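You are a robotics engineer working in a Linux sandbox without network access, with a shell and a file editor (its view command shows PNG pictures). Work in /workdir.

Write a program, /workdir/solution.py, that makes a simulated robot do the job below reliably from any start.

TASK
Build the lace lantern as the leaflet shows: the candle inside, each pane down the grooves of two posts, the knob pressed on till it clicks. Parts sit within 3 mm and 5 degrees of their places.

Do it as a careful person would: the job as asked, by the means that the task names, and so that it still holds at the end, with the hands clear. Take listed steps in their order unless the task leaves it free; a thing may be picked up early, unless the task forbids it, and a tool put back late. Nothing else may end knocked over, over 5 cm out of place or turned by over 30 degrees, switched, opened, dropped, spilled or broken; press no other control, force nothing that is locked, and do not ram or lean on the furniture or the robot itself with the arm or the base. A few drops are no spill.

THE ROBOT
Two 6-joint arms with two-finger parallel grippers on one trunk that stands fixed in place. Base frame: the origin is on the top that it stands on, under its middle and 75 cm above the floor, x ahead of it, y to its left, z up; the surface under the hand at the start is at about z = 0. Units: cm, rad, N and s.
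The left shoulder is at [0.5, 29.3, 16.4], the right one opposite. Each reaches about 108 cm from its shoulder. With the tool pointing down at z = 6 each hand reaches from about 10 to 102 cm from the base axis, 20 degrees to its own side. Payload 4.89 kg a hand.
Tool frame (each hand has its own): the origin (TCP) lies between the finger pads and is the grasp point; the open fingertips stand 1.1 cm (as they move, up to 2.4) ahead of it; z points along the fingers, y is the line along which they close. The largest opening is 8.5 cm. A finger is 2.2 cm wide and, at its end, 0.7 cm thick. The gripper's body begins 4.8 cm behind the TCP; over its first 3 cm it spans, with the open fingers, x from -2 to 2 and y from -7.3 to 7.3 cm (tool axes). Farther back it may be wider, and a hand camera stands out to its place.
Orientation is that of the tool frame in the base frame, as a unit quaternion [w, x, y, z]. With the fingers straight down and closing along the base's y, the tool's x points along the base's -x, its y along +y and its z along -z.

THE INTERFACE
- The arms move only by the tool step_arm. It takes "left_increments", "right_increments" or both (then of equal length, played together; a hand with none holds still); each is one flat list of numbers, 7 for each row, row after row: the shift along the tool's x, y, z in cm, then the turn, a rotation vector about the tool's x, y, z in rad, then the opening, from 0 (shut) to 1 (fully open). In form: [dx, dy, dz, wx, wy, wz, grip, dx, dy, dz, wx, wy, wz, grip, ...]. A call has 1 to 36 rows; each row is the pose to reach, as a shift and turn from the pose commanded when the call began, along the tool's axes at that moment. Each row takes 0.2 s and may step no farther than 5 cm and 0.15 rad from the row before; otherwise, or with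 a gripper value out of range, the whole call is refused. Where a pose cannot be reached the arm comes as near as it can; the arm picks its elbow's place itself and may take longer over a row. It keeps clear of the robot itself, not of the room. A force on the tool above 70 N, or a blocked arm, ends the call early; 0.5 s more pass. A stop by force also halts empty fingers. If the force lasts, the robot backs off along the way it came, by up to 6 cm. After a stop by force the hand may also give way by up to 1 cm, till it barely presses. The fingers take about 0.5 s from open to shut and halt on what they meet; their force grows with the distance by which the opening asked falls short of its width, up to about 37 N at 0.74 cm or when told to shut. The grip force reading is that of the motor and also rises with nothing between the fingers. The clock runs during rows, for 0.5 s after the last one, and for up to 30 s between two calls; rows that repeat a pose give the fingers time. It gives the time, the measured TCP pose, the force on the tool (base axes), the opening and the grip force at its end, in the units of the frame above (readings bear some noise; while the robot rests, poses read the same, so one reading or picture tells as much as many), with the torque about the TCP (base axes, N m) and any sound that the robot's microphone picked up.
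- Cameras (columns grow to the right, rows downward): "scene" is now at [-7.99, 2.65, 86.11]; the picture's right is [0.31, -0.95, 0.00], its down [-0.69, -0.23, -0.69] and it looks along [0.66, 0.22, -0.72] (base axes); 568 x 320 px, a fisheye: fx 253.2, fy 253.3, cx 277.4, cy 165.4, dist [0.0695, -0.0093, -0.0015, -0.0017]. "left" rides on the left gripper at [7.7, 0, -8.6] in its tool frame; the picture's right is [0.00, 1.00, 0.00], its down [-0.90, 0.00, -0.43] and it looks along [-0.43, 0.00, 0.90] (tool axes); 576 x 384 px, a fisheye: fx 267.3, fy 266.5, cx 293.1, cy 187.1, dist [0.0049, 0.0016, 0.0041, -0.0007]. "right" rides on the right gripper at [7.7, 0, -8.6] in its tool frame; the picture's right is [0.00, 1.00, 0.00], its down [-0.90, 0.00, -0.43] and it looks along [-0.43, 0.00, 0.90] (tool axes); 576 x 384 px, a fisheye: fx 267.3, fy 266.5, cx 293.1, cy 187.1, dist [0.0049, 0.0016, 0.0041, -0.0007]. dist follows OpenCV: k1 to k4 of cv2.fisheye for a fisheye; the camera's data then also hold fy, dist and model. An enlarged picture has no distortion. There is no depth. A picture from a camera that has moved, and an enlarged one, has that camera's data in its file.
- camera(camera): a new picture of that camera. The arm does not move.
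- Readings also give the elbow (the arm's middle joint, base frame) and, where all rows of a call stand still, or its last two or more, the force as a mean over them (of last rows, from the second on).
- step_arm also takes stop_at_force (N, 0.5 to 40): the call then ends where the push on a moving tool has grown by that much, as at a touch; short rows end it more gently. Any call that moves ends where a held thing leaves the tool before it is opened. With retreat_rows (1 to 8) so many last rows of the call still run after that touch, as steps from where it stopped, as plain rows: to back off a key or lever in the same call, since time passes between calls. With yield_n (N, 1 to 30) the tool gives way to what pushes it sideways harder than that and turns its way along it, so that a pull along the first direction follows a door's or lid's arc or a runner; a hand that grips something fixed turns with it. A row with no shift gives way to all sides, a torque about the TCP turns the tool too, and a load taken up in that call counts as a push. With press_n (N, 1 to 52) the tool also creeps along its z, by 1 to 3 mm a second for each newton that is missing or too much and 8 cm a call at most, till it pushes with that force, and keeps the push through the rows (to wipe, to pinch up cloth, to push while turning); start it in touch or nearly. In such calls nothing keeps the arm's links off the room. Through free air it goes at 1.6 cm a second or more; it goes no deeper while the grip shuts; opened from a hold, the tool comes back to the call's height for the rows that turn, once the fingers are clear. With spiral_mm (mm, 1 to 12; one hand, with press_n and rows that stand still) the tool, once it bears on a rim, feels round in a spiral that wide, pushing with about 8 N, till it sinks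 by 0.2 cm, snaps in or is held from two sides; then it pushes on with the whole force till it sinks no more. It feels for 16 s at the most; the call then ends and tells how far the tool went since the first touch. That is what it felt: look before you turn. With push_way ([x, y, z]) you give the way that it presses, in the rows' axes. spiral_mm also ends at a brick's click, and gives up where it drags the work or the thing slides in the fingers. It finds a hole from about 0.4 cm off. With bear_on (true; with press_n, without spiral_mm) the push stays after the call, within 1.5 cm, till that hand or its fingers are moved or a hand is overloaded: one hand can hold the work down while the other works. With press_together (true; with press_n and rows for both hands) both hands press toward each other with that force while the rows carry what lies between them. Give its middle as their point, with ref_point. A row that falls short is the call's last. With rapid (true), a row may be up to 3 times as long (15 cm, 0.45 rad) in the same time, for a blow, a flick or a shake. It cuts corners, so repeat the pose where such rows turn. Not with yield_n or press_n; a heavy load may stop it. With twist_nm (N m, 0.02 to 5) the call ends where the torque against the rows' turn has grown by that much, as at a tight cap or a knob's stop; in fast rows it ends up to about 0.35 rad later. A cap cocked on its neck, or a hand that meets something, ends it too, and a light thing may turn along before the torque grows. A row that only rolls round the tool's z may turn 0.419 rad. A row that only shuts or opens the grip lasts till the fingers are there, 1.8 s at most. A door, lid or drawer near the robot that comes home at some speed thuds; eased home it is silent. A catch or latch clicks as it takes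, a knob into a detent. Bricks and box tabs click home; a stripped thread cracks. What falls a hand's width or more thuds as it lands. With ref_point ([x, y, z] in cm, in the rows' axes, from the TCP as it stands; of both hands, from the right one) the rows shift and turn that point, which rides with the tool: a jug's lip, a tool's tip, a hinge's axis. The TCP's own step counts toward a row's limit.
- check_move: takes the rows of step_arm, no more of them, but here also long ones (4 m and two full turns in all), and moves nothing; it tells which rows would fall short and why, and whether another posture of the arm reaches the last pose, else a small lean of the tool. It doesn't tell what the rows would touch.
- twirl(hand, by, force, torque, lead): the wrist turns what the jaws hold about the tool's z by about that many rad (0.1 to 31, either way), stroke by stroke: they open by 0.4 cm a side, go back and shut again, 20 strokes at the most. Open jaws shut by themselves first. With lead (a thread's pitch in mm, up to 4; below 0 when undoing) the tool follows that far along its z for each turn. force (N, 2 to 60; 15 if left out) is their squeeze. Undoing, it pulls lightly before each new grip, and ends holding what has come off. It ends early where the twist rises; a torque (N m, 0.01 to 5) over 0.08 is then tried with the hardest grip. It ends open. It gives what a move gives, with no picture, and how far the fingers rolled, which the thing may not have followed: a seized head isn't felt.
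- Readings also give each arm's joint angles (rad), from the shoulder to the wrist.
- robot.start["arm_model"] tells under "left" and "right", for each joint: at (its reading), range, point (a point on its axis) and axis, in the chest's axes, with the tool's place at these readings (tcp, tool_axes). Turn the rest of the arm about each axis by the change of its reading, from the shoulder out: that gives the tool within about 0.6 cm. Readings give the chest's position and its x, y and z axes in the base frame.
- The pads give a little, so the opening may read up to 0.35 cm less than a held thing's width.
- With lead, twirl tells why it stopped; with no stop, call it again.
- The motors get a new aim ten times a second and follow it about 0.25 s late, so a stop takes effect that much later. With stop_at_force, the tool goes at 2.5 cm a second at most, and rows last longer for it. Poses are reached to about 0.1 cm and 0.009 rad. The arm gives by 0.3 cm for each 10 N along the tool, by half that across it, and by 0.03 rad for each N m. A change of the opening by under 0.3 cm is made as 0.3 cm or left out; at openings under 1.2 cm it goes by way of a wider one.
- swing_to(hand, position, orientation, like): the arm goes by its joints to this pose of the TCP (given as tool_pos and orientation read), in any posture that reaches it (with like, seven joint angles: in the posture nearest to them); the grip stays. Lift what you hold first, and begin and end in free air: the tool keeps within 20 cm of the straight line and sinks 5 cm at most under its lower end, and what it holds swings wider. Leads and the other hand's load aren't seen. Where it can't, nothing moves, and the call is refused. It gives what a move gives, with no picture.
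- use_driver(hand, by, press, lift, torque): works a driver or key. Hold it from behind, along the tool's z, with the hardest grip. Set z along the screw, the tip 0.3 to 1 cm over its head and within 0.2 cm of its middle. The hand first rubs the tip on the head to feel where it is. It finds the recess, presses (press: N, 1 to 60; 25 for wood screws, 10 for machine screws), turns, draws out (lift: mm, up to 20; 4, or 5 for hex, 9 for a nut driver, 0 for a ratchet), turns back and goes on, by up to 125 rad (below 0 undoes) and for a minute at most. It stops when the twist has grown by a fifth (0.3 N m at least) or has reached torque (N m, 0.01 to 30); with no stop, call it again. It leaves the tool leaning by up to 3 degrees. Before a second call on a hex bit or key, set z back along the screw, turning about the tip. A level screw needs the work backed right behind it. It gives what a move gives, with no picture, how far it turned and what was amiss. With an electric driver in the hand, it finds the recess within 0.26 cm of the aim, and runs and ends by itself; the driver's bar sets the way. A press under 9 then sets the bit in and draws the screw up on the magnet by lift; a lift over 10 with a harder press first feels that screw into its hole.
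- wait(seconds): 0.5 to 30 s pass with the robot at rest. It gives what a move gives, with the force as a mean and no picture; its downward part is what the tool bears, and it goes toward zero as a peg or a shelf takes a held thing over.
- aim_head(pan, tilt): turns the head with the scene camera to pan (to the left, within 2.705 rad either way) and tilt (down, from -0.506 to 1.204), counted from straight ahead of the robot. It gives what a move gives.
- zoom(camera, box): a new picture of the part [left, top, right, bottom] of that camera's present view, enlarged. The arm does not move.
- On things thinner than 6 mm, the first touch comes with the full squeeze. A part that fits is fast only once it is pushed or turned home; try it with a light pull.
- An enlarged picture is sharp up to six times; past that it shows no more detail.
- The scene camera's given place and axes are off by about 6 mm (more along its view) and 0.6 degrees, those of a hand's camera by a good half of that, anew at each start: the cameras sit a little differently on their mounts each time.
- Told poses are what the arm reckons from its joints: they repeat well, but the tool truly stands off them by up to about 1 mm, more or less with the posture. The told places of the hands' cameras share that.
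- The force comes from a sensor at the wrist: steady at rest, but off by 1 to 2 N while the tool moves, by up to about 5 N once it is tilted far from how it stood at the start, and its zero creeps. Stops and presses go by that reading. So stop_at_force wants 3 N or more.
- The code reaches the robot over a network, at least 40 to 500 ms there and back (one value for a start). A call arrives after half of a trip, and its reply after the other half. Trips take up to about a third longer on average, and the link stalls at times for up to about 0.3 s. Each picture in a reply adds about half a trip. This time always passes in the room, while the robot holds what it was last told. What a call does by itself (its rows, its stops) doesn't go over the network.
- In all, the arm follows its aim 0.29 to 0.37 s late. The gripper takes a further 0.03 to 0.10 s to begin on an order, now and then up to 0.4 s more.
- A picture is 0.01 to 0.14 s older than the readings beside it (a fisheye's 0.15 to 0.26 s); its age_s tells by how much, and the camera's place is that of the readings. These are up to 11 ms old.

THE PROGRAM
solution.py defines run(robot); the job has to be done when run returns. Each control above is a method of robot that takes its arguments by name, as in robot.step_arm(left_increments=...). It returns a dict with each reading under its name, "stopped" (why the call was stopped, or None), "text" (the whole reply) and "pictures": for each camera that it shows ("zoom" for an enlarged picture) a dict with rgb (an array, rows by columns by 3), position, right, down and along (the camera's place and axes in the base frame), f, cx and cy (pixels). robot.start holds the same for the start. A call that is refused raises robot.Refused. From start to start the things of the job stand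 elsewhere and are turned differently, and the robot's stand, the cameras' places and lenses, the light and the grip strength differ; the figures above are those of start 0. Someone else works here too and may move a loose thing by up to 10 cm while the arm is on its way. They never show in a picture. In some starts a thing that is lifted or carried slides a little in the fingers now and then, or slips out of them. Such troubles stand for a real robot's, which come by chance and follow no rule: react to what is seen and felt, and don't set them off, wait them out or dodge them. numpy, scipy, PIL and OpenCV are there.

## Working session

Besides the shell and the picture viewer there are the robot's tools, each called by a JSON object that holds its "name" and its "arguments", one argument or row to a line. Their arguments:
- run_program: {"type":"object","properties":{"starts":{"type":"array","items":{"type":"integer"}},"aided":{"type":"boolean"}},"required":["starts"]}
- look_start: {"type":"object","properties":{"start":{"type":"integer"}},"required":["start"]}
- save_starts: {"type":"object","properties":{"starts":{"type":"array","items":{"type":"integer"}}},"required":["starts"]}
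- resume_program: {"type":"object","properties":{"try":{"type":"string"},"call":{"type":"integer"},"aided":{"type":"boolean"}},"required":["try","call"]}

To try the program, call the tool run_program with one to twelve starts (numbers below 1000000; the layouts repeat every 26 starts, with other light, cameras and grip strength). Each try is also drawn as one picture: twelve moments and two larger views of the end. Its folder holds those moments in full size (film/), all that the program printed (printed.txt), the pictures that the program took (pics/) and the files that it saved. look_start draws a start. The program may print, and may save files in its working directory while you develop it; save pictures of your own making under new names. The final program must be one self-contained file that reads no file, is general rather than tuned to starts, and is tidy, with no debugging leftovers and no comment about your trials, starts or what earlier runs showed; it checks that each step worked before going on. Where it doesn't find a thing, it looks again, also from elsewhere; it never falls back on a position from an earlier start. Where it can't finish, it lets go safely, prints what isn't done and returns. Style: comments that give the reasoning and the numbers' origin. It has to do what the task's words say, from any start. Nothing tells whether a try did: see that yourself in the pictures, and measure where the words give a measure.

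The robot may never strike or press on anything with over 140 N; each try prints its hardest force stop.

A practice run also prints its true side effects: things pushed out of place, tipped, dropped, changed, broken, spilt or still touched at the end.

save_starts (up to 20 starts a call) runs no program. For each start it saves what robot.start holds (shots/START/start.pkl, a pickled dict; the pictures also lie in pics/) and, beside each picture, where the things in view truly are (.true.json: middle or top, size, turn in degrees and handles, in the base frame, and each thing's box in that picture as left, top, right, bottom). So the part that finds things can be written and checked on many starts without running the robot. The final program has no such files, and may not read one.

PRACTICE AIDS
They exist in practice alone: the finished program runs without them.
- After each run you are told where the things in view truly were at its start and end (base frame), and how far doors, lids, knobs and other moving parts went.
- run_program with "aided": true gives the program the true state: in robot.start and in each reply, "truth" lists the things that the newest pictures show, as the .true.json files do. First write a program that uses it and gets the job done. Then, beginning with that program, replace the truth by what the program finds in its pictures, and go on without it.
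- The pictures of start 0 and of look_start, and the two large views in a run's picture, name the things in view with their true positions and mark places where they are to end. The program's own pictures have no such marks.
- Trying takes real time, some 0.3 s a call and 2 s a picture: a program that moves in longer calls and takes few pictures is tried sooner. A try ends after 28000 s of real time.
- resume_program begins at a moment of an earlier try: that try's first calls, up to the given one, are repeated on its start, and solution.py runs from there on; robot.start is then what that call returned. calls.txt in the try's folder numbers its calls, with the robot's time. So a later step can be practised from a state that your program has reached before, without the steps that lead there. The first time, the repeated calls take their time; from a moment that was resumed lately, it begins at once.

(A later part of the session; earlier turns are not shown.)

```bash
cd /workdir/dev; cat p8_plan.py
```

```text
# --------------------------------------------------------------------------
# Planning: which arm takes which part, how, and to which seat
# --------------------------------------------------------------------------

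class Grasp:
    """The tool's pose T in a part's frame. The pinch lies `reach` ahead of the TCP, and the fingertips
    `bite` beyond it. Drawn back by `back`, the fingertips are 1.5 cm clear of the part."""

    def __init__(self, kind, width, pinch, lean, bite, cost):
        self.reach, self.lean, self.cost = fingertip(width) - bite, lean, cost
        self.T = pinch @ fingers_down((0, 0, 0), 0, lean) @ pose((0, 0, -self.reach))
        x, _, z = carry(inverse(self.T), kind.points).T
        self.back = fingertip(width) - z[np.abs(x) < 3].min() + 1.5
        self.fits = z[np.abs(x) < 2.2].min() > -3.5         # the palm keeps clear of the part


def bite_within(depth, lean):
    """How far leaning fingertips may go past the pinch without getting more than `depth` below it.
    A leaning pad dips one corner, which is 1.1 cm out and rounded by 0.4 cm."""
    return min(depth, 0.4 + (depth - 0.4 - 0.7 * abs(np.sin(lean))) / np.cos(lean))


STEEPEST = 1.05     # leaning farther than 60 degrees, the wrist comes down to the table


class Step:
    """One picture of the leaflet: how its parts are taken and where they go.

    pinches: points between the pads, in the part's frame; floor: how far down the part the fingertips go;
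    width: the part's width there; gap: the open fingers' room on each side; rise: the lift that frees it
    from its store; hover: the height over its seat at which it is lined up; entered: the height under which
    it can only be in its guide; seats: its poses in the base's frame, with all turns that count as the same."""

    def __init__(self, kind, pinches, floor, width, gap, rise, hover, entered, seats):
        self.kind, self.pinches, self.width, self.rise, self.seats = kind, pinches, width, rise, seats
        self.hover, self.entered, self.depth = hover, entered, pinches[0][2, 3] - floor
        self.opening = min(width + 2 * gap, FULL_OPENING)
        # The more the pads lean, the less surely they hold; leaning below 0, the camera also gets a grazing view.
        self.upright = [Grasp(kind, width, pinch, lean, bite_within(self.depth, lean), max(16 * lean, -24 * lean))
                        for pinch in pinches for lean in (0, -0.25, 0.25, -0.5, 0.5, -0.8, 0.8)]

    def grasps(self, T):
        """The grasps for a part at T. If it has fallen over, the fingers close about level and stay 1.5 mm
        over what it lies on; turning the hand about their closing line then brings it upright."""
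        if tilt_of(T) < 0.6:
            return self.upright
        grasps, bottom = [], carry(T, self.kind.shape.points)[:, 2].min()
        pinches = self.pinches if self.kind.period else turns(24, self.pinches[0])
        for pinch, lean in itertools.product(pinches, np.arange(-2.6, 2.7, 0.2)):
            tool = T @ pinch @ fingers_down((0, 0, 0), 0, lean)
            slant, skew = np.pi - tilt_of(tool), abs(tool[2, 1])
            depth = tool[2, 3] - bottom - 0.15 - skew * (self.opening / 2 + 0.45)       # for the lower finger
            bite = min(bite_within(depth, np.arctan2(tool[2, 0], -tool[2, 2])), self.depth)
            if skew < 0.3 and slant < STEEPEST and bite > 0.35:
                grasps.append(Grasp(self.kind, self.width, pinch, lean, bite, 16 * (max(abs(lean), slant) + skew)))
        return [grasp for grasp in grasps if grasp.fits]


def turns(count, T=np.eye(4)):
    return [level(0, 0, 0, 2 * np.pi * index / count) @ T for index in range(count)]


def raised(z):
    return pose((0, 0, z))


STEPS = [
    Step(CUP, turns(12, raised(1.4)), floor=0.66, width=4.8, gap=1.2, rise=3, hover=1.5, entered=0.36,
         seats=turns(12, raised(1.65))),
    Step(CANDLE, turns(12, raised(3.1)), floor=1.4, width=3.8, gap=1.2, rise=3, hover=2.3, entered=0.6,
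         seats=turns(12, raised(2.4))),
    Step(POST, turns(4, raised(11.6)), floor=9.7, width=1.8, gap=0.9, rise=4, hover=2.5, entered=0.8,
         seats=turns(4, pose((-PITCH, -PITCH, 0.7)))),
    Step(PANE, turns(2, raised(10.0)), floor=8.1, width=0.3, gap=0.85, rise=5, hover=13.7, entered=4.0,
         seats=[T @ flip for T in turns(4, pose((0, -PITCH, BASE_TOP))) for flip in turns(2)]),
    Step(FRAME, [T @ flip for T in turns(4, pose((0, PITCH, 0.8))) for flip in turns(2)], floor=0.13, width=2.6,
         gap=1.1, rise=3, hover=2.2, entered=0.5, seats=turns(4, raised(POST_TOP))),
    Step(ROOF, turns(8, raised(5.3)), floor=4.25, width=2.6, gap=1.2, rise=3, hover=2.0, entered=0.45,
         seats=turns(4, raised(14.5))),
    Step(KNOB, turns(12, raised(2.0)), floor=0.5, width=2.75, gap=1.2, rise=3, hover=2.0, entered=0.55,
         seats=turns(12, raised(20.5))),
]
STEP_OF = {step.kind: step for step in STEPS}
FAR = 7.0       # the first look at a part is from this much farther back, to take in its surroundings
ABOVE = 3.0     # and the first look at its seat from this much above the hover, in case it has slid down


class Seat:
    """Where a part is to be put: at `place` in the frame of `holder`, or with none, on the bare table."""

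    def __init__(self, holder, place, hover):
        self.holder, self.place, self.hover = holder, place, hover

    def pose(self):
        return self.holder.T @ self.place if self.holder else self.place

    def suited(self, kind, grasp):
        """On the table, a part that the hand can't turn fully upright is set on its edge, to settle from there."""
        if self.holder or -0.9 < grasp.lean < STEEPEST:
            return self
        excess = grasp.lean - np.clip(grasp.lean, -0.65, STEEPEST)       # below 0, the camera hangs under the hand
        T = self.place @ pose(turn=-excess * grasp.T[:3, 1])
        return Seat(None, shifted(T, -carry(T, kind.shape.points)[:, 2].min() * UP), self.hover)


class Plan:
    """`path` holds the joint rows that the arm will pass, for the other arm to keep off."""

    def __init__(self, arm, piece, grasp, seat, path):
        self.arm, self.piece, self.grasp, self.seat, self.path = arm, piece, grasp, seat, path
        self.step = STEP_OF[piece.kind]

    def likeness(self, arm, piece, grasp, seat):
        """What it costs to try again with this much in common, if this plan has failed."""
        return (arm is self.arm) * (3 + 2 * (piece is self.piece) + 3 * np.allclose(grasp.T, self.grasp.T) +
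                                    3 * np.allclose(seat.place, self.seat.place))


class Planner:
    def __init__(self, room):
        self.room = room
        self.builders, self.last_arm = room.arms, None
        self.failed = []            # the plans that have failed since the last success

    def loose(self, step):
        return [piece for piece in self.room.all(step.kind) if not piece.built_in()]

    def free_seats(self, step, holder):
        if holder.kind is BASE:
            places, hover = step.seats, step.hover
        else:
            places, hover = [place @ T for place in holder.kind.holds[1] for T in turns(4 if step.kind is POST else 2)], step.rise - 1.5
        taken = [piece.place[:3, 3] for piece in self.room.group(holder)[1:] if piece.kind is step.kind]
        return [Seat(holder, place, hover) for place in places
                if not any(np.allclose(place[:3, 3], spot) for spot in taken)]

    def pickups(self, arm, piece, blocks):
        """The grasps by which an arm can take a piece, or already holds it, with their costs and joint rows."""
        step = STEP_OF[piece.kind]
        if arm.load:
            arm.grasp.T = inverse(arm.hold)
            return [(arm.grasp, 0, arm.q[None])] if arm.load is piece else []
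        clearance, found = Clearance(arm.linkage, blocks, [step.width, step.opening], 0.08), []
        for grasp in step.grasps(piece.T):
            T = piece.T @ grasp.T
            cost, rows = clearance.rating([T @ raised(-grasp.back - FAR), T @ raised(-grasp.back), T,
                                           shifted(T, step.rise * UP)])
            if rows is not None:
                found.append((grasp, cost + grasp.cost, rows))
        return found

    def plan(self, arms, pieces, seats, extra=()):
        """The easiest way for one of the arms to take one of the pieces to one of the seats, or None.

        While it picks up, it also keeps off the boxes `extra`."""
        options = []
        for arm, piece in itertools.product(arms, pieces):
            step, rated = STEP_OF[piece.kind], {}
            blocks = self.room.obstacles(arm, [piece], partner=False)
            clearance = Clearance(arm.linkage, blocks, [step.width, step.opening], 0.08)
            for (grasp, cost, pick), seat in itertools.product(self.pickups(arm, piece, blocks + list(extra)), seats):
                seat = seat.suited(piece.kind, grasp)
                T = seat.pose() @ grasp.T
                key = tuple(np.rint(100 * T).ravel())
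                if key not in rated:
                    rated[key] = clearance.rating([shifted(T, z * UP) for z in (seat.hover + ABOVE, seat.hover / 2, 0)])
                put_cost, put = rated[key]
                if put is not None:
                    # Turning the wrist and changing arms take time.
                    effort = abs(put[0, 5] - pick[0, 5]) + np.abs(pick[0] - arm.q) @ (1, 1, 1, 0, 0, 1)
                    total = cost + put_cost + 0.3 * effort + 3 * (arm is not self.last_arm)
                    total += sum(plan.likeness(arm, piece, grasp, seat) for plan in self.failed)
                    options.append((total, arm, piece, grasp, seat, blocks, pick, put))
        options.sort(key=lambda option: option[0])
        for _, arm, piece, grasp, seat, blocks, pick, put in options[:40]:
            load, width = carry(inverse(grasp.T), piece.kind.points), STEP_OF[piece.kind].width
            legs = Clearance(arm.linkage, blocks, [width], TRAVEL_MARGIN, load).route(pick[-1], put[0], 40)
            if legs:
                return Plan(arm, piece, grasp, seat, np.vstack([pick, *legs, put]))
        return None

    def to_lantern(self, step, arms, extra=()):
        seats = self.free_seats(step, self.room.all(BASE)[0])
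        return self.plan([arm for arm in arms if arm in self.builders], self.loose(step), seats, extra)

    def rehearse(self):
        """Plans the whole build. Returns the plans, and the pieces for which there is none."""
        before = [(piece, piece.T, piece.holder, piece.place) for piece in self.room.pieces]
        plans, awkward, last_arm, base = [], [], self.last_arm, self.room.all(BASE)[0]
        for step in STEPS:
            for _ in self.loose(step):
                plan = self.to_lantern(step, self.builders)
                if plan:
                    plans.append(plan)
                    plan.piece.seat(base, plan.seat.place)
                    self.last_arm = plan.arm
                else:
                    awkward.append(self.loose(step)[0])
                    awkward[-1].seat(base, self.free_seats(step, base)[0].place)
        for piece, *state in before:
            piece.T, piece.holder, piece.place = state
        self.last_arm = last_arm
        return plans, awkward

    def finished_lantern(self):
        T = self.room.all(BASE)[0].T
        return [block((-6.5, -6.5, 0), (6.5, 6.5, 16.5), T), block((-3, -3, 0), (3, 3, 24), T)]

    def bare_spots(self, piece):
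        """Places on the table with room for a piece: the roomiest first, and those on its way to the lantern."""
        room, radius = self.room, np.linalg.norm(piece.kind.points[:, :2], axis=1).max()
        bare = cv2.blur((room.wood > 0).astype(np.float32), (int(2 * (radius + 1) / CELL),) * 2) > 0.93
        spots = TABLE[::5, ::5][(bare & room.area())[::5, ::5]]
        fixtures = [b for other in room.others([piece]) for b in other.blocks()] + MAST[:2]
        gaps = Boxes(fixtures + room.arms[0].linkage.feet).distances(spots + 2 * UP).min(1) - radius
        halfway = (piece.T + room.all(BASE)[0].T)[:3, 3] / 2
        costs = 3 * np.maximum(6 - gaps, 0) + 0.2 * np.linalg.norm(spots - halfway, axis=1)
        return [spots[index] for index in np.argsort(costs) if gaps[index] > 1.5]

    def handy_spots(self, piece):
        """The bare spots from which a building arm can take a piece on; last those where its hand has to lean much."""
        arms, home, awkward = self.room.arms, piece.T, []
        loads = [arm.load for arm in arms]
        for spot in self.bare_spots(piece):
            piece.T, arms[0].load, arms[1].load = level(*spot, yaw_of(home)), None, None
            rest = self.to_lantern(STEP_OF[piece.kind], self.builders, self.finished_lantern())
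            piece.T, arms[0].load, arms[1].load = home, *loads
            if rest and abs(rest.grasp.lean) < 0.3:
                yield spot
            elif rest:
                awkward.append(spot)
        yield from awkward

    def relay(self, piece, arms, onward=True):
        """A plan that puts a piece down where, if `onward`, a building arm can take it up again."""
        room, step = self.room, STEP_OF[piece.kind]
        stores = [other for other in room.pieces if other.kind.holds[0] is piece.kind]
        if stores:
            return None if piece.holder in stores else self.plan(arms, [piece], self.free_seats(step, stores[0]))
        if not any(self.pickups(arm, piece, room.obstacles(arm, [piece], partner=False)) for arm in arms):
            return None
        return self.to_table(piece, arms, self.handy_spots(piece) if onward else self.bare_spots(piece))

    def to_table(self, piece, arms, spots):
        """A plan that puts a piece down on the first of the spots that an arm can bring it to, or None."""
        for spot in itertools.islice(spots, 80):
            plan = self.plan(arms, [piece], [Seat(None, level(*spot, yaw_of(piece.T)) @ T, 1.5) for T in turns(12)])
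            if plan:
                return plan
        return None
```

```bash
cd /workdir/dev; cat p8_job.py
```

```text
# --------------------------------------------------------------------------
# The job
# --------------------------------------------------------------------------

# Where a part lands on the rim of its seat, the next tries are this far aside: a socket takes it from 0.15 cm off.
NUDGES = [(0, 0), (0, 0), (0.13, 0.13), (-0.13, -0.13), (0.13, -0.13), (-0.13, 0.13),
          (0.3, 0), (-0.3, 0), (0, 0.3), (0, -0.3)]


class Job:
    def __init__(self, robot):
        self.room = Room(robot)
        self.planner = Planner(self.room)

    # ---- looking closely

    def inspect(self, arm, group, reach):
        """Measures a thing at rest, or one stored part, with a hand's camera. If it has gone, finds it anew."""
        room, piece = self.room, group[0]
        view = arm.camera.enlarge(points_of(group), reach + 0.5)
        tumbled = not piece.holder and not piece.stands()
        if piece.holder:
            fit = locate_stored(piece, view, room.others(group))
        elif tumbled:
            fit = locate_tumbled(piece, [view], room.others(group), 0.12)
        else:
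            fit = locate_standing(group, view, reach, room.others(group))
            room.lay_flat(group)
        # On bare wood, or on other things, outlines fit by 0.3 at the most.
        if fit < 0.4:
            if tumbled:
                piece.astray = True
            else:
                room.refind(room.group(piece), arm.camera)
            raise Trouble(f"the {piece.kind.name} isn't where it was")
        return view

    def face(self, post, view):
        """Turns a post's pose by the quarters that bring its grooves where the picture shows them."""
        first, fits = post.T, []
        for T in turns(4):
            post.T = first @ T
            fit = locate([post], view, post.T, (0.1, 0.1, 0, 0, 0, 0), self.room.others([post]), (0, 0, 0, 0, 0, 0.03))
            fits.append((fit, post.T, post.place @ T if post.holder else None))
        _, post.T, post.place = best_of(fits)

    def sight(self, plan, reach):
        """Measures the part in the hand and its holder in one picture, so that the camera's errors cancel."""
        room, arm, piece, holder = self.room, plan.arm, plan.piece, plan.seat.holder
        group = room.group(holder) if holder else []
        view = arm.camera.enlarge(points_of(group + [piece]), 1.5)
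        fit = locate_held(piece, view, arm.T @ raised(arm.grasp.reach), group)
        sunk = (Piece(piece.kind, arm.T @ arm.first_hold).middle() - piece.middle())[2]
        # Caught by its rim alone, a pane also rolls about the fingertips, which can't be measured edge on.
        if piece.kind is PANE and (sunk > 3 or fit < 0.45) and not arm.regripped:
            self.regrip(arm)
            raise Trouble("the pane had slid too far in the fingers")
        if fit < 0.3:
            piece.T = arm.T @ arm.hold
            raise Trouble(f"the {piece.kind.name} doesn't show in the hand")
        # Nothing pushes a part up into the hand, so a fit that says so has caught on other edges.
        if sunk < -0.8:
            piece.T = arm.T @ arm.hold
        arm.hold = inverse(arm.T) @ piece.T
        # Sunk in the fingers, it only leaves the hand higher up; turned or moved aside, it needs a new plan.
        aside = (inverse(arm.hold) - arm.grasp.T)[:2, 3]
        if np.linalg.norm(aside) > 1 or np.linalg.norm(turn_of(arm.hold @ arm.grasp.T)) > 0.15:
            raise Trouble(f"the {piece.kind.name} has turned in the fingers")
        shown = exposure(group, view, screens_of(room.others(group))) if holder else 0
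        if shown > 0.6:
            before = holder.T
            fit = follow_up(group, view, holder.T, [(reach, reach, 0, 0, 0, reach / 20)], room.others(group),
                            (0.1, 0.1, 0, 0, 0, 0.005))
            # The lantern fits by 0.46 or more where it is, and by up to 0.38 along two of its edges alone.
            if fit < 0.42:
                move_together(group, before @ inverse(holder.T))
                # Just over the seat, the part and its shadow cover too much for a poor fit to mean anything.
                if shown > 0.9 and reach > 0.5:
                    room.refind(group, arm.camera)
                    raise Trouble(f"the {holder.kind.name} isn't where it was")

    def outlook(self, plan):
        """A tool pose over the seat, or some way aside where the load would hide the holder from the camera."""
        room, arm = self.room, plan.arm
        T = self.over(plan, plan.seat.hover + ABOVE)
        for aside in (0, 3, -5, 6, -9) if plan.seat.holder else ():
            candidate = shifted(T, aside * unit(T[:3, 0] * (1, 1, 0)))
            lens = arm.camera.lens(candidate)
            lens.screens = Piece(plan.piece.kind, candidate @ arm.hold).solids()
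            if exposure(room.group(plan.seat.holder), lens, []) > 0.9 and (
                    not aside or room.clearance(arm).rating([candidate])[1] is not None):
                return candidate
        return T

    def confirm(self, arm, piece, least):
        """Whether a part shows, with a fit over `least`, within 3 mm and 5 degrees of where it is entered."""
        room, group = self.room, self.room.group(piece)
        view = arm.camera.enlarge(points_of(group), 1.0)
        if piece.holder:
            follow_up(group, view, group[0].T, [(0.4, 0.4, 0, 0, 0, 0.02)], room.others(group), (0.2, 0.2, 0, 0, 0, 0.01))
        meant, play = piece.T, (0.15, 0.15, 0.15, 0.03, 0.03, 0.05 if piece.kind.period else 0)
        fit = follow_up([piece], view, pose(piece.middle()), [(0.2, 0.2, 0, 0, 0, 0)], room.others([piece]), play)
        there, piece.T = piece.lies_at(meant), meant
        print(f"   confirm {piece.kind.name} fit {fit:.2f} {there} col {coloured([piece], view, room.others([piece])):.2f}")
        # From straight above, the rim of the cup's empty seat has much the same outline as the cup.
        return fit > least and there and (piece.kind is not CUP or coloured([piece], view, room.others([piece])) > 0.2)

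    # ---- handling

    @staticmethod
    def over(plan, height, aside=(0, 0)):
        """The tool pose that holds the part so high over its seat."""
        return shifted(plan.seat.pose(), (*aside, height)) @ inverse(plan.arm.hold)

    def fetch(self, plan, replan):
        """Takes up a part. `replan` chooses the grasp again once the part has been seen from near by."""
        room, arm, step = self.room, plan.arm, plan.step
        room.make_way(arm.partner, plan.path)
        arm.opening = step.opening
        room.travel(arm, plan.piece.T @ plan.grasp.T @ raised(-plan.grasp.back - FAR))
        group = room.group(plan.piece)
        view = self.inspect(arm, group, 3.0 if group[0].kind is RACK else 2.0)
        for post in (piece for piece in group if piece.kind is POST):
            self.face(post, view)
        plan = replan()
        if plan is None:
            raise Trouble(f"the {step.kind.name} needs another plan")
        piece, grasp = plan.piece, plan.grasp
        room.make_way(arm.partner, plan.path)
        room.travel(arm, piece.T @ grasp.T @ raised(-grasp.back))
        self.inspect(arm, [piece], 0.6)

        T = piece.T @ grasp.T
        arm.go(T @ raised(1 - grasp.back))
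        if arm.feel(T, 8, 0.5):
            arm.go(T @ raised(-grasp.back))
            raise Trouble(f"the fingers met something on their way to the {step.kind.name}")
        arm.grip(0.0)
        # The pads give by up to 0.35 cm.
        if not step.width - min(0.45, 0.7 * step.width) < arm.width < step.width + 0.3:
            arm.grip(step.opening)
            arm.go(T @ raised(-grasp.back))
            raise Trouble(f"the fingers missed the {step.kind.name}")
        arm.load, arm.grasp, arm.held_width, arm.regripped = piece, copy.copy(grasp), arm.width, False
        arm.hold = arm.first_hold = inverse(grasp.T)
        way = piece.T[:3, 2] if piece.holder else UP
        piece.holder = None
        arm.go(shifted(arm.aim, step.rise * way), 0.8)
        return plan

    def regrip(self, arm):
        """Takes a full hold of a pane again. It is stood on the table, where it rights itself, and the
        fingers, just open, slide down over it."""
        pane, proper, arm.regripped = arm.load, arm.first_hold, True
        arm.hold = proper @ raised(-3.8)        # as low as it can hang
        pane.T = arm.T @ arm.hold
        plan = self.planner.to_table(pane, [arm], self.planner.bare_spots(pane))
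        if plan is None:
            return
        self.room.make_way(arm.partner, plan.path)
        self.room.travel(arm, self.over(plan, 2.5))
        arm.hold = proper
        # Pushing with 12 N, the hand springs down by 0.4 cm as the grip eases, which keeps the rim between the pads.
        arm.feel(self.over(plan, -0.5), 12, 0.3)
        arm.opening = 1.4
        if all(arm.feel(self.over(plan, 0), 8, 0.3) for _ in range(3)):
            arm.hold = inverse(arm.T) @ shifted(pane.T, -pane.T[2, 3] * UP)
        arm.grip(0.0)
        locate_edge_on(pane, arm.camera.enlarge(pane.points(), 2.5), pane.T, [ladder(2.5, 0.05), [0], [0]], (0.02, 0, 0), 0)
        arm.hold = arm.first_hold = inverse(arm.T) @ pane.T
        print(f"   regripped at {_fmt(pane.T)} meant {_fmt(plan.seat.pose())} width {arm.width}")
        arm.go(shifted(arm.aim, 3 * UP), 0.8)

    def lower(self, plan, aside, strict):
        """Feels a part down into its seat. Returns whether it has come to a stop in its guide;
        if `strict`, that also has to be at the expected height."""
        arm, piece, hover = plan.arm, plan.piece, plan.seat.hover

        def proud():
            return piece.T[2, 3] - plan.seat.pose()[2, 3]

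        arm.go(self.over(plan, hover - 0.3, aside), 0.5)
        # A long way down the grooves may go faster between its entry and its end.
        stages = [(hover - 2.5, 6, 0.2), (2.0, 8, 0.45)] if hover > 5 else []
        for height, force, pace in stages + [(-0.8, 6, 0.2)]:
            if arm.feel(self.over(plan, height, aside), force, pace):
                break
        else:
            arm.go(self.over(plan, hover, aside), 0.5)
            raise Trouble(f"nothing bears the {piece.kind.name} where it should stand")
        print(f"   touched {piece.kind.name} proud {proud():.2f} aside {aside} force {arm.force}")
        if not plan.seat.holder:
            return True
        if proud() > min(plan.step.entered, hover - 1.2):
            return False
        if piece.kind is KNOB:
            # Push fits want up to 30 N, and at that the arm gives by 0.9 cm.
            arm.heard = ""
            arm.feel(self.over(plan, -1.3, aside), 32, 0.08)
            return "snap" in arm.heard or "click" in arm.heard
        if proud() > 0.2:
            arm.feel(self.over(plan, -0.5, aside), 8, 0.15)
            print(f"   pushed proud {proud():.2f} force {arm.force}")
        return not strict or proud() < 0.25

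    def release(self, arm):
        step, arm.load = STEP_OF[arm.load.kind], None
        arm.grip(step.opening)
        arm.go(arm.aim @ raised(-arm.grasp.back - 1), 1.2)

    def deliver(self, plan):
        """Brings the part in the hand to its seat and lets it go there."""
        room, arm, piece, seat = self.room, plan.arm, plan.piece, plan.seat
        room.make_way(arm.partner, plan.path)
        room.travel(arm, self.outlook(plan))
        self.sight(plan, 1.0)
        if arm.feel(self.over(plan, seat.hover), 10, 0.5):
            arm.go(shifted(arm.aim, 2 * UP))
            raise Trouble(f"the {piece.kind.name} met something above its seat")
        arm.go(self.over(plan, seat.hover))
        for attempt, aside in enumerate(NUDGES):
            self.sight(plan, 0.3)
            # A part that stops a little high may have sunk in the fingers on its way, which the next look shows.
            # If it does so again, its height is measured wrongly, and the look after letting go has to tell.
            if self.lower(plan, aside, strict=attempt == 0):
                break
            arm.go(self.over(plan, seat.hover, aside), 0.5)
        else:
            raise Trouble(f"the {piece.kind.name} doesn't go home")
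        self.release(arm)
        piece.T, piece.holder, piece.place = seat.pose(), seat.holder, seat.place
        # The knob's click has told more than a picture could.
        if not (piece.kind is KNOB and seat.holder or self.confirm(arm, piece, 0.35)):
            piece.astray = True
            raise Trouble(f"the {piece.kind.name} doesn't show in its place")

    def carry_out(self, plan, replan):
        self.planner.last_arm = plan.arm
        try:
            plan = plan if plan.arm.load else self.fetch(plan, replan)
            self.deliver(plan)
        except Trouble:
            self.planner.failed.append(plan)
            raise
        self.planner.failed = []

    # ---- the whole

    def free_to_act(self):
        """The arm that still holds a part, or else both."""
        return [arm for arm in self.room.arms if arm.load] or self.room.arms

    def relay(self, piece):
        """Moves a part to where a building arm can take it."""
        plan = self.planner.relay(piece, self.free_to_act())
        if plan is None:
            # A fallen part may have been measured wrongly, so it is looked at afresh.
            piece.astray = not (piece.holder or piece.stands() or any(arm.load for arm in self.room.arms))
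            raise Trouble(f"no arm can bring the {piece.kind.name} to the lantern")
        self.carry_out(plan, lambda: self.planner.relay(piece, [plan.arm]))

    def next_step(self):
        return next((step for step in STEPS if self.planner.loose(step)), None)

    def build_on(self):
        """Does the leaflet's next step for one part."""
        step, arms = self.next_step(), self.free_to_act()
        if step is None:
            return
        plan, load = self.planner.to_lantern(step, arms), arms[0].load
        # Where deliveries keep failing with one hold, the part is put down to be taken afresh.
        failures = sum(failed.grasp is arms[0].grasp for failed in self.planner.failed)
        if plan is None or load and failures in (2, 4) and self.planner.relay(load, arms):
            self.relay(load or self.room.chance.choice(self.planner.loose(step)))
        else:
            self.carry_out(plan, lambda: self.planner.to_lantern(step, [plan.arm]))

    def in_seat(self, arm, piece):
        """Whether a lost part shows in the free seat nearest to where it was last seen; if so, it is entered there."""
        lost, holders = piece.T, [p for p in self.room.pieces if p.kind is BASE or p.kind.holds[0] is piece.kind]
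        seats = [seat for holder in holders for seat in self.planner.free_seats(STEP_OF[piece.kind], holder)]
        seat = min(seats, key=lambda seat: np.linalg.norm((seat.pose() - lost)[:2]))
        # Only a knob that has clicked is fast, so that one is always put on again.
        if piece.kind is not KNOB and np.linalg.norm((seat.pose() - lost)[:2, 3]) < 4:
            piece.seat(seat.holder, seat.place)
            # Empty seats fit by up to 0.35, and here no touch has told that the part is home.
            if self.confirm(arm, piece, 0.45):
                return True
        piece.T, piece.holder = lost, None
        return False

    def recover(self, piece):
        """Finds a part that has left the fingers or doesn't show where it was put. It may lie in a seat all the same."""
        room = self.room
        arm = min(room.arms, key=lambda arm: np.linalg.norm(arm.T[:3, 3] - piece.middle()))
        if not arm.load:
            self.raise_hand(arm)
            arm.grip(STEP_OF[piece.kind].opening)
        piece.holder = None
        if not self.in_seat(arm, piece):
            arm = room.seek(piece, arm.camera).arm
            if piece.stands():
                room.lay_flat([piece])
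            self.in_seat(arm, piece)
        piece.astray = False

    def persist(self, action):
        """Repeats an action till it goes through, each time first finding whatever is missing or astray."""
        for _ in range(8):
            try:
                self.room.search()
                for piece in [piece for piece in self.room.pieces if piece.astray]:
                    self.recover(piece)
                return action()
            except Trouble as trouble:
                reason = str(trouble)
                print(f"Trying again: {reason}.")
        raise Stuck(reason)

    def prepare(self):
        """An arm whose shoulder would sweep through the lantern doesn't build. It hands over what the
        other can't reach, and stands aside while it still can."""
        room, planner = self.room, self.planner
        middle = self.persist(lambda: room.all(BASE)[0].T[:2, 3])
        planner.builders = [arm for arm in room.arms
                            if np.linalg.norm(middle - arm.linkage.root[:2]) > SHOULDER_SWEEP + 10.5]
        plans, awkward = planner.rehearse()
        for piece in awkward:
            with contextlib.suppress(Stuck):        # seen from near by, it may yet prove to be within reach
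                self.persist(lambda: self.planner.relay(piece, self.free_to_act()) and self.relay(piece))
        path = np.vstack([plan.path for plan in (planner.rehearse()[0] if awkward else plans)])
        for arm in room.arms:
            if arm not in planner.builders:
                self.persist(lambda: room.make_way(arm, path, planner.finished_lantern()))

    def build(self):
        # Thirteen parts, and some to spare for relays.
        for _ in range(25):
            if self.next_step() is None:
                return
            self.persist(self.build_on)
        raise Stuck("the parts don't stay in their places")

    def let_go(self, arm):
        """Puts down what a hand still holds: in its store or on bare table, or else right below."""
        with contextlib.suppress(Trouble):
            plan = self.planner.relay(arm.load, [arm], onward=False)
            if plan:
                self.deliver(plan)
        if arm.load:
            with contextlib.suppress(Trouble):
                arm.feel(shifted(arm.aim, -(arm.load.points()[:, 2].min() + 0.5) * UP), 4, 0.3)
                self.release(arm)

    def raise_hand(self, arm):
        """Takes a hand well clear of what is under it."""
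        for away in (12 * UP, 7 * UP, -7 * arm.T[:3, 2]):
            rows = arm.linkage.retreat(arm.q, shifted(arm.aim, away))
            if rows is not None and self.room.clearance(arm).passes(rows):
                with contextlib.suppress(Trouble):
                    return arm.follow([rows])

    def undone(self):
        return [step.kind.name for step in STEPS
                if sum(piece.built_in() and not piece.astray for piece in self.room.all(step.kind)) <
                (4 if step.kind in (POST, PANE) else 1)]

    def run(self):
        try:
            self.room.survey()
            self.prepare()
            self.build()
        except (Stuck, Trouble) as reason:
            for arm in self.room.arms:
                if arm.load:
                    self.let_go(arm)
            print(f"Stopped: {reason}.")
        if self.planner.last_arm:
            self.raise_hand(self.planner.last_arm)
        undone = self.undone()
        print(f"Not built in: {', '.join(undone)}." if undone else "The lantern is built, and the knob has clicked.")


def run(robot):
    Job(robot).run()
```

```bash
cd /workdir/dev; cat p5_find.py
```

```text
# --------------------------------------------------------------------------
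# Finding things in pictures
# --------------------------------------------------------------------------

def screens_of(pieces):
    return [solid for piece in pieces for solid in piece.solids()]


def move_together(pieces, motion):
    for piece in pieces:
        piece.T = motion @ piece.T


def best_of(results):
    """Of results that begin with how well they fit, the best."""
    return max(results, key=lambda result: result[0])


def assign(pieces, poses):
    for piece, T in zip(pieces, poses):
        piece.T = T


def ladder(reach, step):
    count = int(np.ceil(reach / step - 0.3))
    return np.arange(-count, count + 1) * step


def comb(pieces, view, frame, reach, step, around):
    """Motions from a grid along and about the axes of `frame`: those that lay the pieces on the most edges."""
    points = np.vstack([piece.points() for piece in pieces])
    blur = max(0.55 * step * view.pixels_per_cm(points.mean(0)), 0.5)
    soft = cv2.GaussianBlur(view.smooth, (0, 0), blur)
    gx, gy = (cv2.Sobel(soft, cv2.CV_32F, *order) * (np.hypot(blur, 0.8) / 8) for order in ((1, 0), (0, 1)))
    # Edge direction as a doubled angle; a step of 15 grey levels gets half of the full vote.
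    field = np.dstack([np.sum(gx * gx - gy * gy, 2), np.sum(2 * gx * gy, 2)])
    field /= np.sum(gx * gx + gy * gy, 2, keepdims=True) + 100

    local = carry(inverse(frame), points)
    levers = [np.linalg.norm(np.delete(local, axis, 1), axis=1).max() for axis in range(3)]
    shifts = np.array(list(itertools.product(*(ladder(r, step) for r in reach[:3]))))
    grid, scores = [], []
    for turn in itertools.product(*(ladder(r, 1.4 * step / lever) for r, lever in zip(reach[3:], levers))):
        motion = frame @ pose(turn=turn) @ inverse(frame)
        screens = [solid.moved(motion) for solid in screens_of(pieces)]
        world, along = [], []
        for piece in pieces:
            own = [solid for other, solid in zip([p for p in pieces for _ in p.kind.shape.solids], screens)
                   if other is not piece]
            shown, _, ways, _ = outline(view, piece.kind.shape, motion @ piece.T, around + own)
            world.append(carry(motion @ piece.T, shown))
            along.append(ways)
        thin = 1 + sum(map(len, world)) // 200
        world, along = np.vstack(world)[::thin], np.vstack(along)[::thin]
        wanted = np.c_[along[:, 1] ** 2 - along[:, 0] ** 2, -2 * along[:, 0] * along[:, 1]]
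        votes = sample(field, view.project(world + (shifts @ frame[:3, :3].T)[:, None]))
        scores.append(np.sum(votes * wanted, axis=(1, 2)) / (len(world) + 10))
        grid.append(np.c_[shifts, np.tile(turn, (len(shifts), 1))])
    grid, scores = np.vstack(grid), np.concatenate(scores)
    # A coarse grid can rank wrongly, as where a row of panes also fits one slot farther on.
    peaks, least = [], 0.7 * scores.max()
    while not peaks or len(peaks) < 3 and step > 0.2 and scores.max() > max(least, 0):
        peaks.append(grid[scores.argmax()])
        scores[np.linalg.norm((grid - peaks[-1]) * (1, 1, 1, *levers), axis=1) < 3 * step] = -np.inf
    return peaks


def matches_of(pieces, view, reach, around):
    return [Match(view, piece.kind.shape, piece.T, reach, around + screens_of(p for p in pieces if p is not piece))
            for piece in pieces]


def locate(pieces, view, frame, reach, others=(), slack=None):
    """Moves the pieces, as one body, to where the picture shows them; returns how well they fit there.

    They may be off by `reach` (three shifts and three turns in the axes of `frame`). The fine fit
    also frees what `slack` gives a width."""
    around, reach = screens_of(others), np.asarray(reach, float)
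    slack = reach if slack is None else np.maximum(reach, slack)
    first = [piece.T for piece in pieces]

    def place(x):
        for piece, T in zip(pieces, first):
            piece.T = frame @ pose(x[:3], x[3:]) @ inverse(frame) @ T
        return [piece.T for piece in pieces]

    scale = view.pixels_per_cm(np.mean([piece.points().mean(0) for piece in pieces], 0))
    step = np.clip(reach[:2].max() / 7, max(0.1, 1.2 / scale), 1.0)
    coarse, fine = max(0.7 * step * scale, 1.0), np.hypot(0.7, 0.02 * scale)
    results = []
    for x in comb(pieces, view, frame, reach, step, around):
        for spread in np.geomspace(coarse, fine, 2 + int(np.log2(coarse / fine + 0.5))):
            place(x)
            x, _ = settle(matches_of(pieces, view, 2 * spread + 1.5, around), place, x, slack, spread, 4)
        results.append((agreement(pieces, view, around), x))
    fit, x = best_of(results)
    place(x)
    return fit


def agreement(pieces, view, around):
    """From 0 to 1: the share of the pieces' edges that the picture shows, less if little is in view."""
    spread = np.hypot(1.5, 0.05 * view.pixels_per_cm(pieces[0].points().mean(0)))
    matches = matches_of(pieces, view, 2 * spread, around)
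    weights = np.concatenate([m.misfit(piece.T, spread)[1] for m, piece in zip(matches, pieces)])
    return weights.sum() / (len(weights) + 3) * enough(len(weights), [m.share for m in matches])


def enough(count, shares):
    """1 where so many edge points, or such shares of them, are enough to judge by; less where they aren't."""
    return min(1, max(2.5 * np.mean(shares), count / 120))


def exposure(pieces, view, around):
    """From 0 to 1: whether enough of the pieces is in view. The picture itself isn't looked at."""
    outlines = [outline(view, piece.kind.shape, piece.T, around + screens_of(p for p in pieces if p is not piece))
                for piece in pieces]
    return enough(sum(len(points) for points, *_ in outlines), [share for *_, share in outlines])


def follow_up(pieces, view, frame, reaches, others, play):
    """Like locate, for pieces that most likely lie within `play` of where they were. Few edges in view
    can fit in more than one way, so a pose from each wider one of `reaches` has to fit clearly better."""
    first = [piece.T for piece in pieces]
    best, poses = -1, first
    for reach in [np.zeros(6), *reaches]:
        assign(pieces, first)
        fit = locate(pieces, view, frame, reach, others, play)
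        if fit > best + 0.06:
            best, poses = fit, [piece.T for piece in pieces]
    assign(pieces, poses)
    return best


def locate_standing(group, view, reach, others):
    """Like locate, for a thing on the table, with the parts that stand in it, within `reach` cm."""
    holder, *parts = group

    def attempt(poses, reach):
        assign(group, poses)
        turn = min(reach / 10, 0.3) if holder.kind.period else 0
        fit = locate(group, view, holder.T, (reach, reach, 0, 0, 0, turn), others, (0, 0, 0.1, 0, 0, 0))
        if holder.kind.holds[0] and fit > 0.15:
            fit = locate_singly(holder, parts, view, others)
        return fit, [piece.T for piece in group]

    # Stored parts are sought both as they were last seen and in their proper places.
    seen, proper = [piece.T for piece in group], [holder.T] + [holder.T @ part.place for part in parts]
    fit, poses = best_of(attempt(poses, reach) for poses in [seen, proper][np.allclose(seen, proper):])
    # A row of panes also fits fairly well one slot farther on, and the leaflet one picture farther on.
    repeat = {RACK: (0, 4.5, 0), LEAFLET: (10.9, 0, 0)}.get(holder.kind)
    if repeat and fit > 0.3:
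        shifts = [way * poses[0][:3, :3] @ repeat for way in (-1, 1)]
        fit, poses = best_of([(fit, poses), *(attempt([shifted(T, by) for T in poses], 0.5) for by in shifts)])
    assign(group, poses)
    return fit


def locate_singly(holder, parts, view, others):
    """Fits a store and each part in it by itself. The parts lean by up to 3 degrees, each its own way,
    and a pane may stand anywhere along its open-ended slot; both mislead a fit of the whole."""
    slides = 4 if holder.kind is RACK else 0
    follow_up([holder], view, holder.T, [(0.4, 0.7, 0, 0, 0, 0.02), (max(slides, 0.7), 0.7, 0, 0, 0, 0.1)],
              [*others, *parts], (0.2, 0.2, 0, 0, 0, 0.01))
    for part in parts:
        proper = holder.T @ part.place
        part.T = proper @ pose((np.clip((inverse(proper) @ part.T)[0, 3], -slides, slides), 0, 0))
        locate_stored(part, view, [*others, holder, *(other for other in parts if other is not part)])
    return agreement([holder, *parts], view, screens_of(others))


def locate_stored(part, view, others):
    """Measures a post in the board or a pane in the rack, above all its top."""
    play = (0.1, 0.1, 0.1, 0.01, 0.004, 0.03)
    if part.kind is POST:
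        return locate([part], view, shifted(part.T, 10 * UP), (0.4, 0.4, 0, 0, 0, 0), others, play)
    locate([part], view, part.T, (0.3, 0.2, 0, 0.07, 0, 0), others, play)
    if abs(carry(inverse(part.T), view.eye)[1]) > 2:
        return follow_up([part], view, part.T, [(4, 0, 0, 0, 0, 0)], others, play)
    locate_edge_on(part, view, part.T, [ladder(4, 0.05), [0], [0]], (0.02, 0, 0), 0.6)
    return locate([part], view, part.T, (0.1, 0.2, 0, 0.03, 0, 0), others, play)


def locate_held(part, view, pinch, others):
    """Measures a part in the hand. It can slide between the pads, mostly straight down, and swing about
    their closing line, the y of `pinch`; but it stays flat against them."""
    frame = pinch.copy()
    frame[:3, 0] = unit(np.cross(pinch[:3, 1], UP))
    frame[:3, 2] = np.cross(frame[:3, 0], frame[:3, 1])
    reaches = [(0, 0, 3.5, 0, 0, 0), (0.4, 0, 0.9, 0, 0.12, 0)]
    if part.kind is PANE:
        locate_edge_on(part, view, frame, [ladder(0.6, 0.1), np.arange(-3.6, 1, 0.06), ladder(0.4, 0.008)],
                       (0.25, 0.04, 1.6), 0)
        reaches = []
    elif part.kind is ROOF:
        reaches.append((0, 0, 0.9, 0, 0, 0.35))         # it can also spin on its round collar
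    return follow_up([part], view, frame, reaches, others, (0.08, 0.05, 0.08, 0.006, 0.006, 0.02))


def locate_edge_on(pane, view, frame, ranges, costs, astray):
    """Moves a pane within its plane to where a camera in that plane shows it: as a red stripe, whose
    two ends are corners.

    `ranges` list the shifts along x and z of `frame` and the swings about its y to try. Two corners leave
    one of these free, so each has its cost per cm or rad. The pane's foot may be `astray` cm to either side."""
    warm, cold, _ = view.tints()
    redness = np.clip((warm + cold) / 0.4, 0, 1)        # a pane has about 0.55, wood and white paper 0
    eye = carry(inverse(pane.T), view.eye)
    side = np.sign(eye[0])
    ends = np.array([(4.75 * side, 0, 0.35) if abs(eye[0]) > 5.2 else (4.55 * side, 0, 11.8), (-4.45 * side, 0, 11.93)])
    steps = np.array([-0.55, -0.35, -0.18, -0.06, 0.06, 0.18, 0.35, 0.55])
    probes = carry(inverse(frame) @ pane.T, ends[:, None] + np.sign(ends[:, None, :1]) * steps[:, None] * (1, 0, 0))
    grid = np.array(list(itertools.product(*ranges)))
    x, z, swing = grid.T[..., None, None]
    cos, sin = np.cos(swing), np.sin(swing)
    moved = np.stack([x + cos * probes[..., 0] + sin * probes[..., 2], probes[..., 1] + 0 * x,
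                      z - sin * probes[..., 0] + cos * probes[..., 2]], -1)
    world, aside = carry(frame, moved), (1 - ends[:, None, 2:] / 12) * pane.T[:3, 1]
    reds = np.max([sample(redness, view.project(world + y * aside)) for y in ladder(astray, 0.15)], 0)
    # Glare can leave the stripe little redder than its background, so any step in colour counts as well.
    step = np.linalg.norm(np.moveaxis(sample(view.smooth, view.project(world[:, :, 2:6])), 2, 3) @ (1, 1, -1, -1), axis=2) / 2
    drops = reds @ (-np.sign(steps) / 4) + 0.3 * step / (step + 40)
    shown = view.shows(world[:, :, 3].reshape(-1, 3)).reshape(drops.shape)
    scores = np.where(shown, drops, 0.25).sum(1) - np.abs(grid) @ costs
    x, z, swing = grid[scores.argmax()]
    pane.T = frame @ pose((x, 0, z), (0, swing, 0)) @ inverse(frame) @ pane.T


def coloured(pieces, view, others):
    """The share of the pieces' skin in view that has their colour, less that share of the halo round them."""
    kind = pieces[0].kind
    mask, screens = view.colour(kind.colour).astype(np.float32), screens_of(others)
    skin = np.vstack([carry(piece.T, piece.kind.skin) for piece in pieces if piece.kind.colour == kind.colour])
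    shares = []
    for points in (skin, carry(pieces[0].T, kind.halo)):
        points = points[view.shows(points, screens)]
        shares.append(sample(mask, view.project(points)).sum() / (len(points) + 1))
    return shares[0] - shares[1]


def stock(kind, T):
    """A new piece, followed by the parts that stand in it if it is a holder."""
    pieces = [Piece(kind, T)]
    for place in kind.holds[1]:
        pieces.append(Piece(kind.holds[0], T))
        pieces[-1].seat(pieces[0], place)
    return pieces


CELL = 0.5
TABLE = np.stack(np.meshgrid(np.arange(-24, 100, CELL), np.arange(-90, 104, CELL), [0.0], indexing="ij"), -1)[:, :, 0]


def uncovered(view, pieces, on_table=None):
    """The pixels whose line of sight gets down past the robot and the known pieces, to a point `on_table`."""
    pixels = np.stack(np.meshgrid(*(np.arange(1, size, 3.0) for size in view.size)), -1)
    points = view.on_plane(pixels.reshape(-1, 2), 0)
    free = view.shows(points, screens_of(pieces), 0.4) & (on_table is None or on_table(points))
    free = cv2.resize(free.reshape(pixels.shape[:2]).astype(np.float32), tuple(map(int, view.size)),
                      interpolation=cv2.INTER_NEAREST)
    return np.pad(free[1:-1, 1:-1], 1)


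def hunches(pieces, view, free, area):
    """Poses on the table, best first, at which the first of a group of pieces would explain the colours:
    its own colour on its skin (up to 1 point) and bare wood round it (up to 0.6)."""
    kind, origin = pieces[0].kind, inverse(pieces[0].T)
    skin = np.vstack([carry(origin @ piece.T, piece.kind.skin) for piece in pieces if piece.kind.colour == kind.colour])
    terms = []
    for points, colour, weight in ((skin, kind.colour, 1.0), (kind.halo, "wood", 0.6)):
        mask = view.colour(colour).astype(np.float32)
        # Posts and panes are only a few pixels wide, and their fringes take on a mixed colour.
        votes = (2 * (cv2.dilate(mask, np.ones((3, 3))) if kind.holds[0] and colour != "wood" else mask) - 1) * free
        heights = points[:, 2].round(1)
        layers = {z: sample(votes, view.project(TABLE + z * UP)) * np.float32(weight / len(points)) for z in set(heights)}
        terms += [(point / CELL, layers[z]) for point, z in zip(points, heights)]
    radius = np.hypot(skin[:, 0], skin[:, 1]).max()
    period = kind.period if len(pieces) == 1 + len(kind.holds[1]) else 2 * np.pi
    best, best_yaw = np.full(area.shape, -1, np.float32), np.zeros(area.shape)
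    for yaw in np.arange(0, period, min(0.12, 1.6 / radius)) if period else [0.0]:
        turn = level(0, 0, 0, yaw)[:2, :3]
        score = sum(np.roll(layer, -np.rint(turn @ point).astype(int), (0, 1)) for point, layer in terms)
        best_yaw[score > best] = yaw
        best = np.maximum(best, score)
    best = cv2.GaussianBlur(best, (0, 0), 0.8) * area
    found = []
    while best.max() > 0.6 and len(found) < 3:
        cell = np.unravel_index(best.argmax(), best.shape)
        found.append(level(*TABLE[cell], best_yaw[cell]))
        best[np.linalg.norm(TABLE - TABLE[cell], axis=2) < max(4, radius)] = 0
    return found


def unexplained(view, kind, pieces, on_table):
    """A vote for each pixel that a part of this kind shows there, from -1 to 1. It is faint where a
    known piece has the same colour or may hide the part, and nil where the table isn't behind it."""
    alike = [piece for piece in pieces
             if piece.kind is LEAFLET or piece.kind.colour == kind.colour and not piece.kind.holds[0]]
    mask = view.colour(kind.colour).astype(np.float32)
    votes = mask * (0.1 + 0.9 * uncovered(view, alike)) - (1 - mask) * (0.4 + 0.6 * uncovered(view, pieces))
    return cv2.GaussianBlur(votes * uncovered(view, [], on_table), (0, 0), 1.0)


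def surface(kind, chance):
    """Points spread evenly over a part, counted from its middle, and the outward normals there."""
    def depths(points):
        return [solid.offsets - points @ solid.normals.T for solid in kind.shape.solids]

    points = chance.uniform(kind.points.min(0), kind.points.max(0), (30000, 3))
    found = []
    for solid, depth in zip(kind.shape.solids, depths(points)):
        shell = (depth.min(1) > 0) & (depth.min(1) < 0.1)
        found.append(np.c_[points[shell], solid.normals[depth[shell].argmin(1)]])
    found = chance.permutation(np.vstack(found))
    outer = np.max([depth.min(1) for depth in depths(found[:, :3] + 0.2 * found[:, 3:])], 0) < 0
    return found[outer, :3][:120] - kind.height / 2 * UP, found[outer, 3:][:120]


def relief(pieces):
    """For each cell of the table, the height at which something that falls there comes to rest."""
    heights = np.zeros(TABLE.shape[:2], np.float32)
    for T, half in (b for piece in pieces if piece.kind is not LEAFLET for b in piece.blocks()):
        corners = carry(T, half * list(itertools.product((-1, 1), repeat=3)))
        hull = cv2.convexHull(np.rint((corners - TABLE[0, 0])[:, 1::-1] / CELL).astype(np.int32))
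        heights = np.maximum(heights, cv2.fillConvexPoly(np.zeros_like(heights), hull, float(corners[:, 2].max())))
    return heights


def tumbled_hunches(kind, looks, heights, spot, allowed, chance):
    """Poses, best first, in which a part that fell near `spot` would explain the votes in all `looks`.

    Random poses are drawn along the lines of sight to the part's colour: upright, on the side or upside
    down. The best of each sort are improved by ever smaller random changes. `allowed` tests positions."""
    points, normals = surface(kind, chance)

    def score(positions, turns):
        axes = turns.as_matrix()
        world = positions[:, None] + points @ axes.transpose(0, 2, 1)
        total = 0
        for view, votes in looks:
            # Weighted so, the sum runs over the part's silhouette, which on average is a quarter of its surface.
            facing = np.maximum(np.einsum("nij,ni->nj", axes, unit(view.eye - positions)) @ normals.T, 0)
            total += 4 * np.mean(facing * sample(votes, view.project(world)), 1) / len(looks)
        # It has to rest on something, and can't be inside anything.
        over = world[..., 2] - sample(heights, (world - TABLE[0, 0])[..., 1::-1] / CELL)
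        afloat = np.clip(np.abs(over).min(1) - (1.0 if kind is ROOF else 0.2), 0, 3)
        inside = np.mean(np.clip(-over, 0, 1), 1) + 0.3 * np.maximum(-world[..., 2].min(1), 0)
        return total - 0.15 * afloat - inside - 0.004 * np.linalg.norm(positions[:, :2] - spot, axis=1)

    seeds = [np.zeros((0, 3))]
    for view, votes in looks:
        pixels = np.argwhere(votes > 0.5)[:, ::-1]
        if len(pixels):
            lifts = chance.uniform(0, kind.height / 2 + 1, 2000) + np.maximum(chance.uniform(-20, 20, 2000), 0)
            aside = chance.normal(0, 4 if kind is FRAME else 0.3, (2000, 3)) * (1, 1, 0)    # a frame's middle is empty
            seeds.append(view.on_plane(chance.choice(pixels, 2000), lifts) + aside)
    seeds, found = np.vstack(seeds), []
    seeds = seeds[allowed(seeds)]
    # The frame is the same both ways up, and the roof comes to rest on an eave and its pin.
    for tip in {FRAME: (0, QUARTER), ROOF: (0, 2.37)}.get(kind, (0, QUARTER, np.pi)) if len(seeds) else ():
        spins = chance.integers(4, size=len(seeds)) * QUARTER, chance.uniform(0, 2 * np.pi, len(seeds))
        turns = Rotation.from_euler("zyz", np.c_[spins[0], np.full(len(seeds), tip), spins[1]])
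        best = np.argsort(-score(seeds, turns))[:10]
        positions, turns = seeds[best], turns[best]
        for size in np.geomspace(1, 0.06, 20):
            steps = chance.normal(0, size, (len(best), 30, 6)) * (0.8, 0.8, 0.5, 0.12, 0.12, 0.25)
            steps[:, 0] = 0
            moved = (positions[:, None] + steps[..., :3]).reshape(-1, 3)
            turned = Rotation.from_rotvec(steps[..., 3:].reshape(-1, 3)) * turns[np.repeat(np.arange(len(best)), 30)]
            scores = score(moved, turned).reshape(len(best), 30)
            winners = scores.argmax(1) + 30 * np.arange(len(best))
            positions, turns = moved[winners], turned[winners]
        found += [(value, pose(position, turn) @ pose(-kind.height / 2 * UP))
                  for value, position, turn in zip(scores.max(1), positions, turns.as_rotvec())]
    return [T for value, T in sorted(found, key=lambda entry: -entry[0]) if value > 0.15]


def locate_tumbled(piece, views, others, reach):
    """Fits all six freedoms of a part, from up to `reach` cm off, to several views. Returns the worst view's fit.

    Views from different postures disagree by some 2 mm, so all but the last may see it a little aside."""
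    first, frame, around = piece.T, pose(piece.middle()), screens_of(others)
    slack = np.repeat([reach, reach / 2] + [0.15] * (len(views) - 1) + [0], 3)

    def place(x):
        piece.T = frame @ pose(x[:3], x[3:6]) @ inverse(frame) @ first
        return [shifted(piece.T, aside) for aside in x[6:].reshape(-1, 3)]

    scale, x = np.mean([view.pixels_per_cm(frame[:3, 3]) for view in views]), np.zeros(len(slack))
    for spread in np.geomspace(max(0.6 * reach * scale, 1.5), np.hypot(0.7, 0.02 * scale), 5):
        matches = [Match(view, piece.kind.shape, T, 2 * spread + 1.5, around) for view, T in zip(views, place(x))]
        x, _ = settle(matches, place, x, slack, spread, 3)
    return min(agreement([Piece(piece.kind, T)], view, around) for view, T in zip(views, place(x)))


def likeliest(guesses, views, others, chance):
    """Of guesses at a tumbled part, the one that can be fitted best: its fit and its pose.

    A fit may settle on neighbouring edges, so the best one is shaken and fitted again a few times.
    Upside down, the cup has no edge that it doesn't have upright, so upright poses get a head start."""
    def rated(guess, reach):
        return locate_tumbled(guess, views, others, reach) + 0.06 * (tilt_of(guess.T) < 0.6), guess.T

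    fit, T = best_of(rated(guess, 0.4) for guess in guesses)
    for shake in chance.normal(0, 1, (12, 6)) * np.repeat([0.3, 0.05], 3):
        fit, T = best_of([(fit, T), rated(Piece(guesses[0].kind, T @ pose(shake[:3], shake[3:])), 0.2)])
    return fit, T


def table_colour(view):
    """The table top's log ratios of red and of blue to green: it is the commonest brown before the robot."""
    points = TABLE[::4, ::4].reshape(-1, 3)
    points = points[np.linalg.norm(points - (30, 0, 0), axis=1) < 70]
    log = np.log(sample(view.smooth, view.project(points[view.shows(points)])) + 4)
    ratios = log[:, [0, 2]] - log[:, [1]]
    brown = np.all(np.abs(ratios - (0.32, -0.29)) < 0.14, axis=1)
    return np.median(ratios[brown], axis=0) if brown.sum() > 20 else np.array([0.3, -0.27])


def table_corner(wood):
    """The pose of the table's far right corner, where the walls meet: x points ahead along the right
    wall. It is the corner that takes in the most cells seen as wood (above 0) and the fewest seen as
    something else; those count less, as things on the table aren't wood either."""
    points, votes = TABLE[::2, ::2].reshape(-1, 3), np.clip(wood[::2, ::2].ravel(), -0.15, 1)
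    best = -np.inf, None
    for yaw in np.radians(np.arange(-40, 41)):
        local = points @ level(0, 0, 0, yaw)[:3, :3]
        total = np.histogram2d(local[:, 0], -local[:, 1], np.arange(-160, 161), weights=votes)[0].cumsum(0).cumsum(1)
        ahead, right = np.unravel_index(total.argmax(), total.shape)
        if total.max() > best[0]:
            best = total.max(), level(0, 0, 0, yaw) @ pose((ahead - 159, 159 - right, 0))
    return best[1]
```

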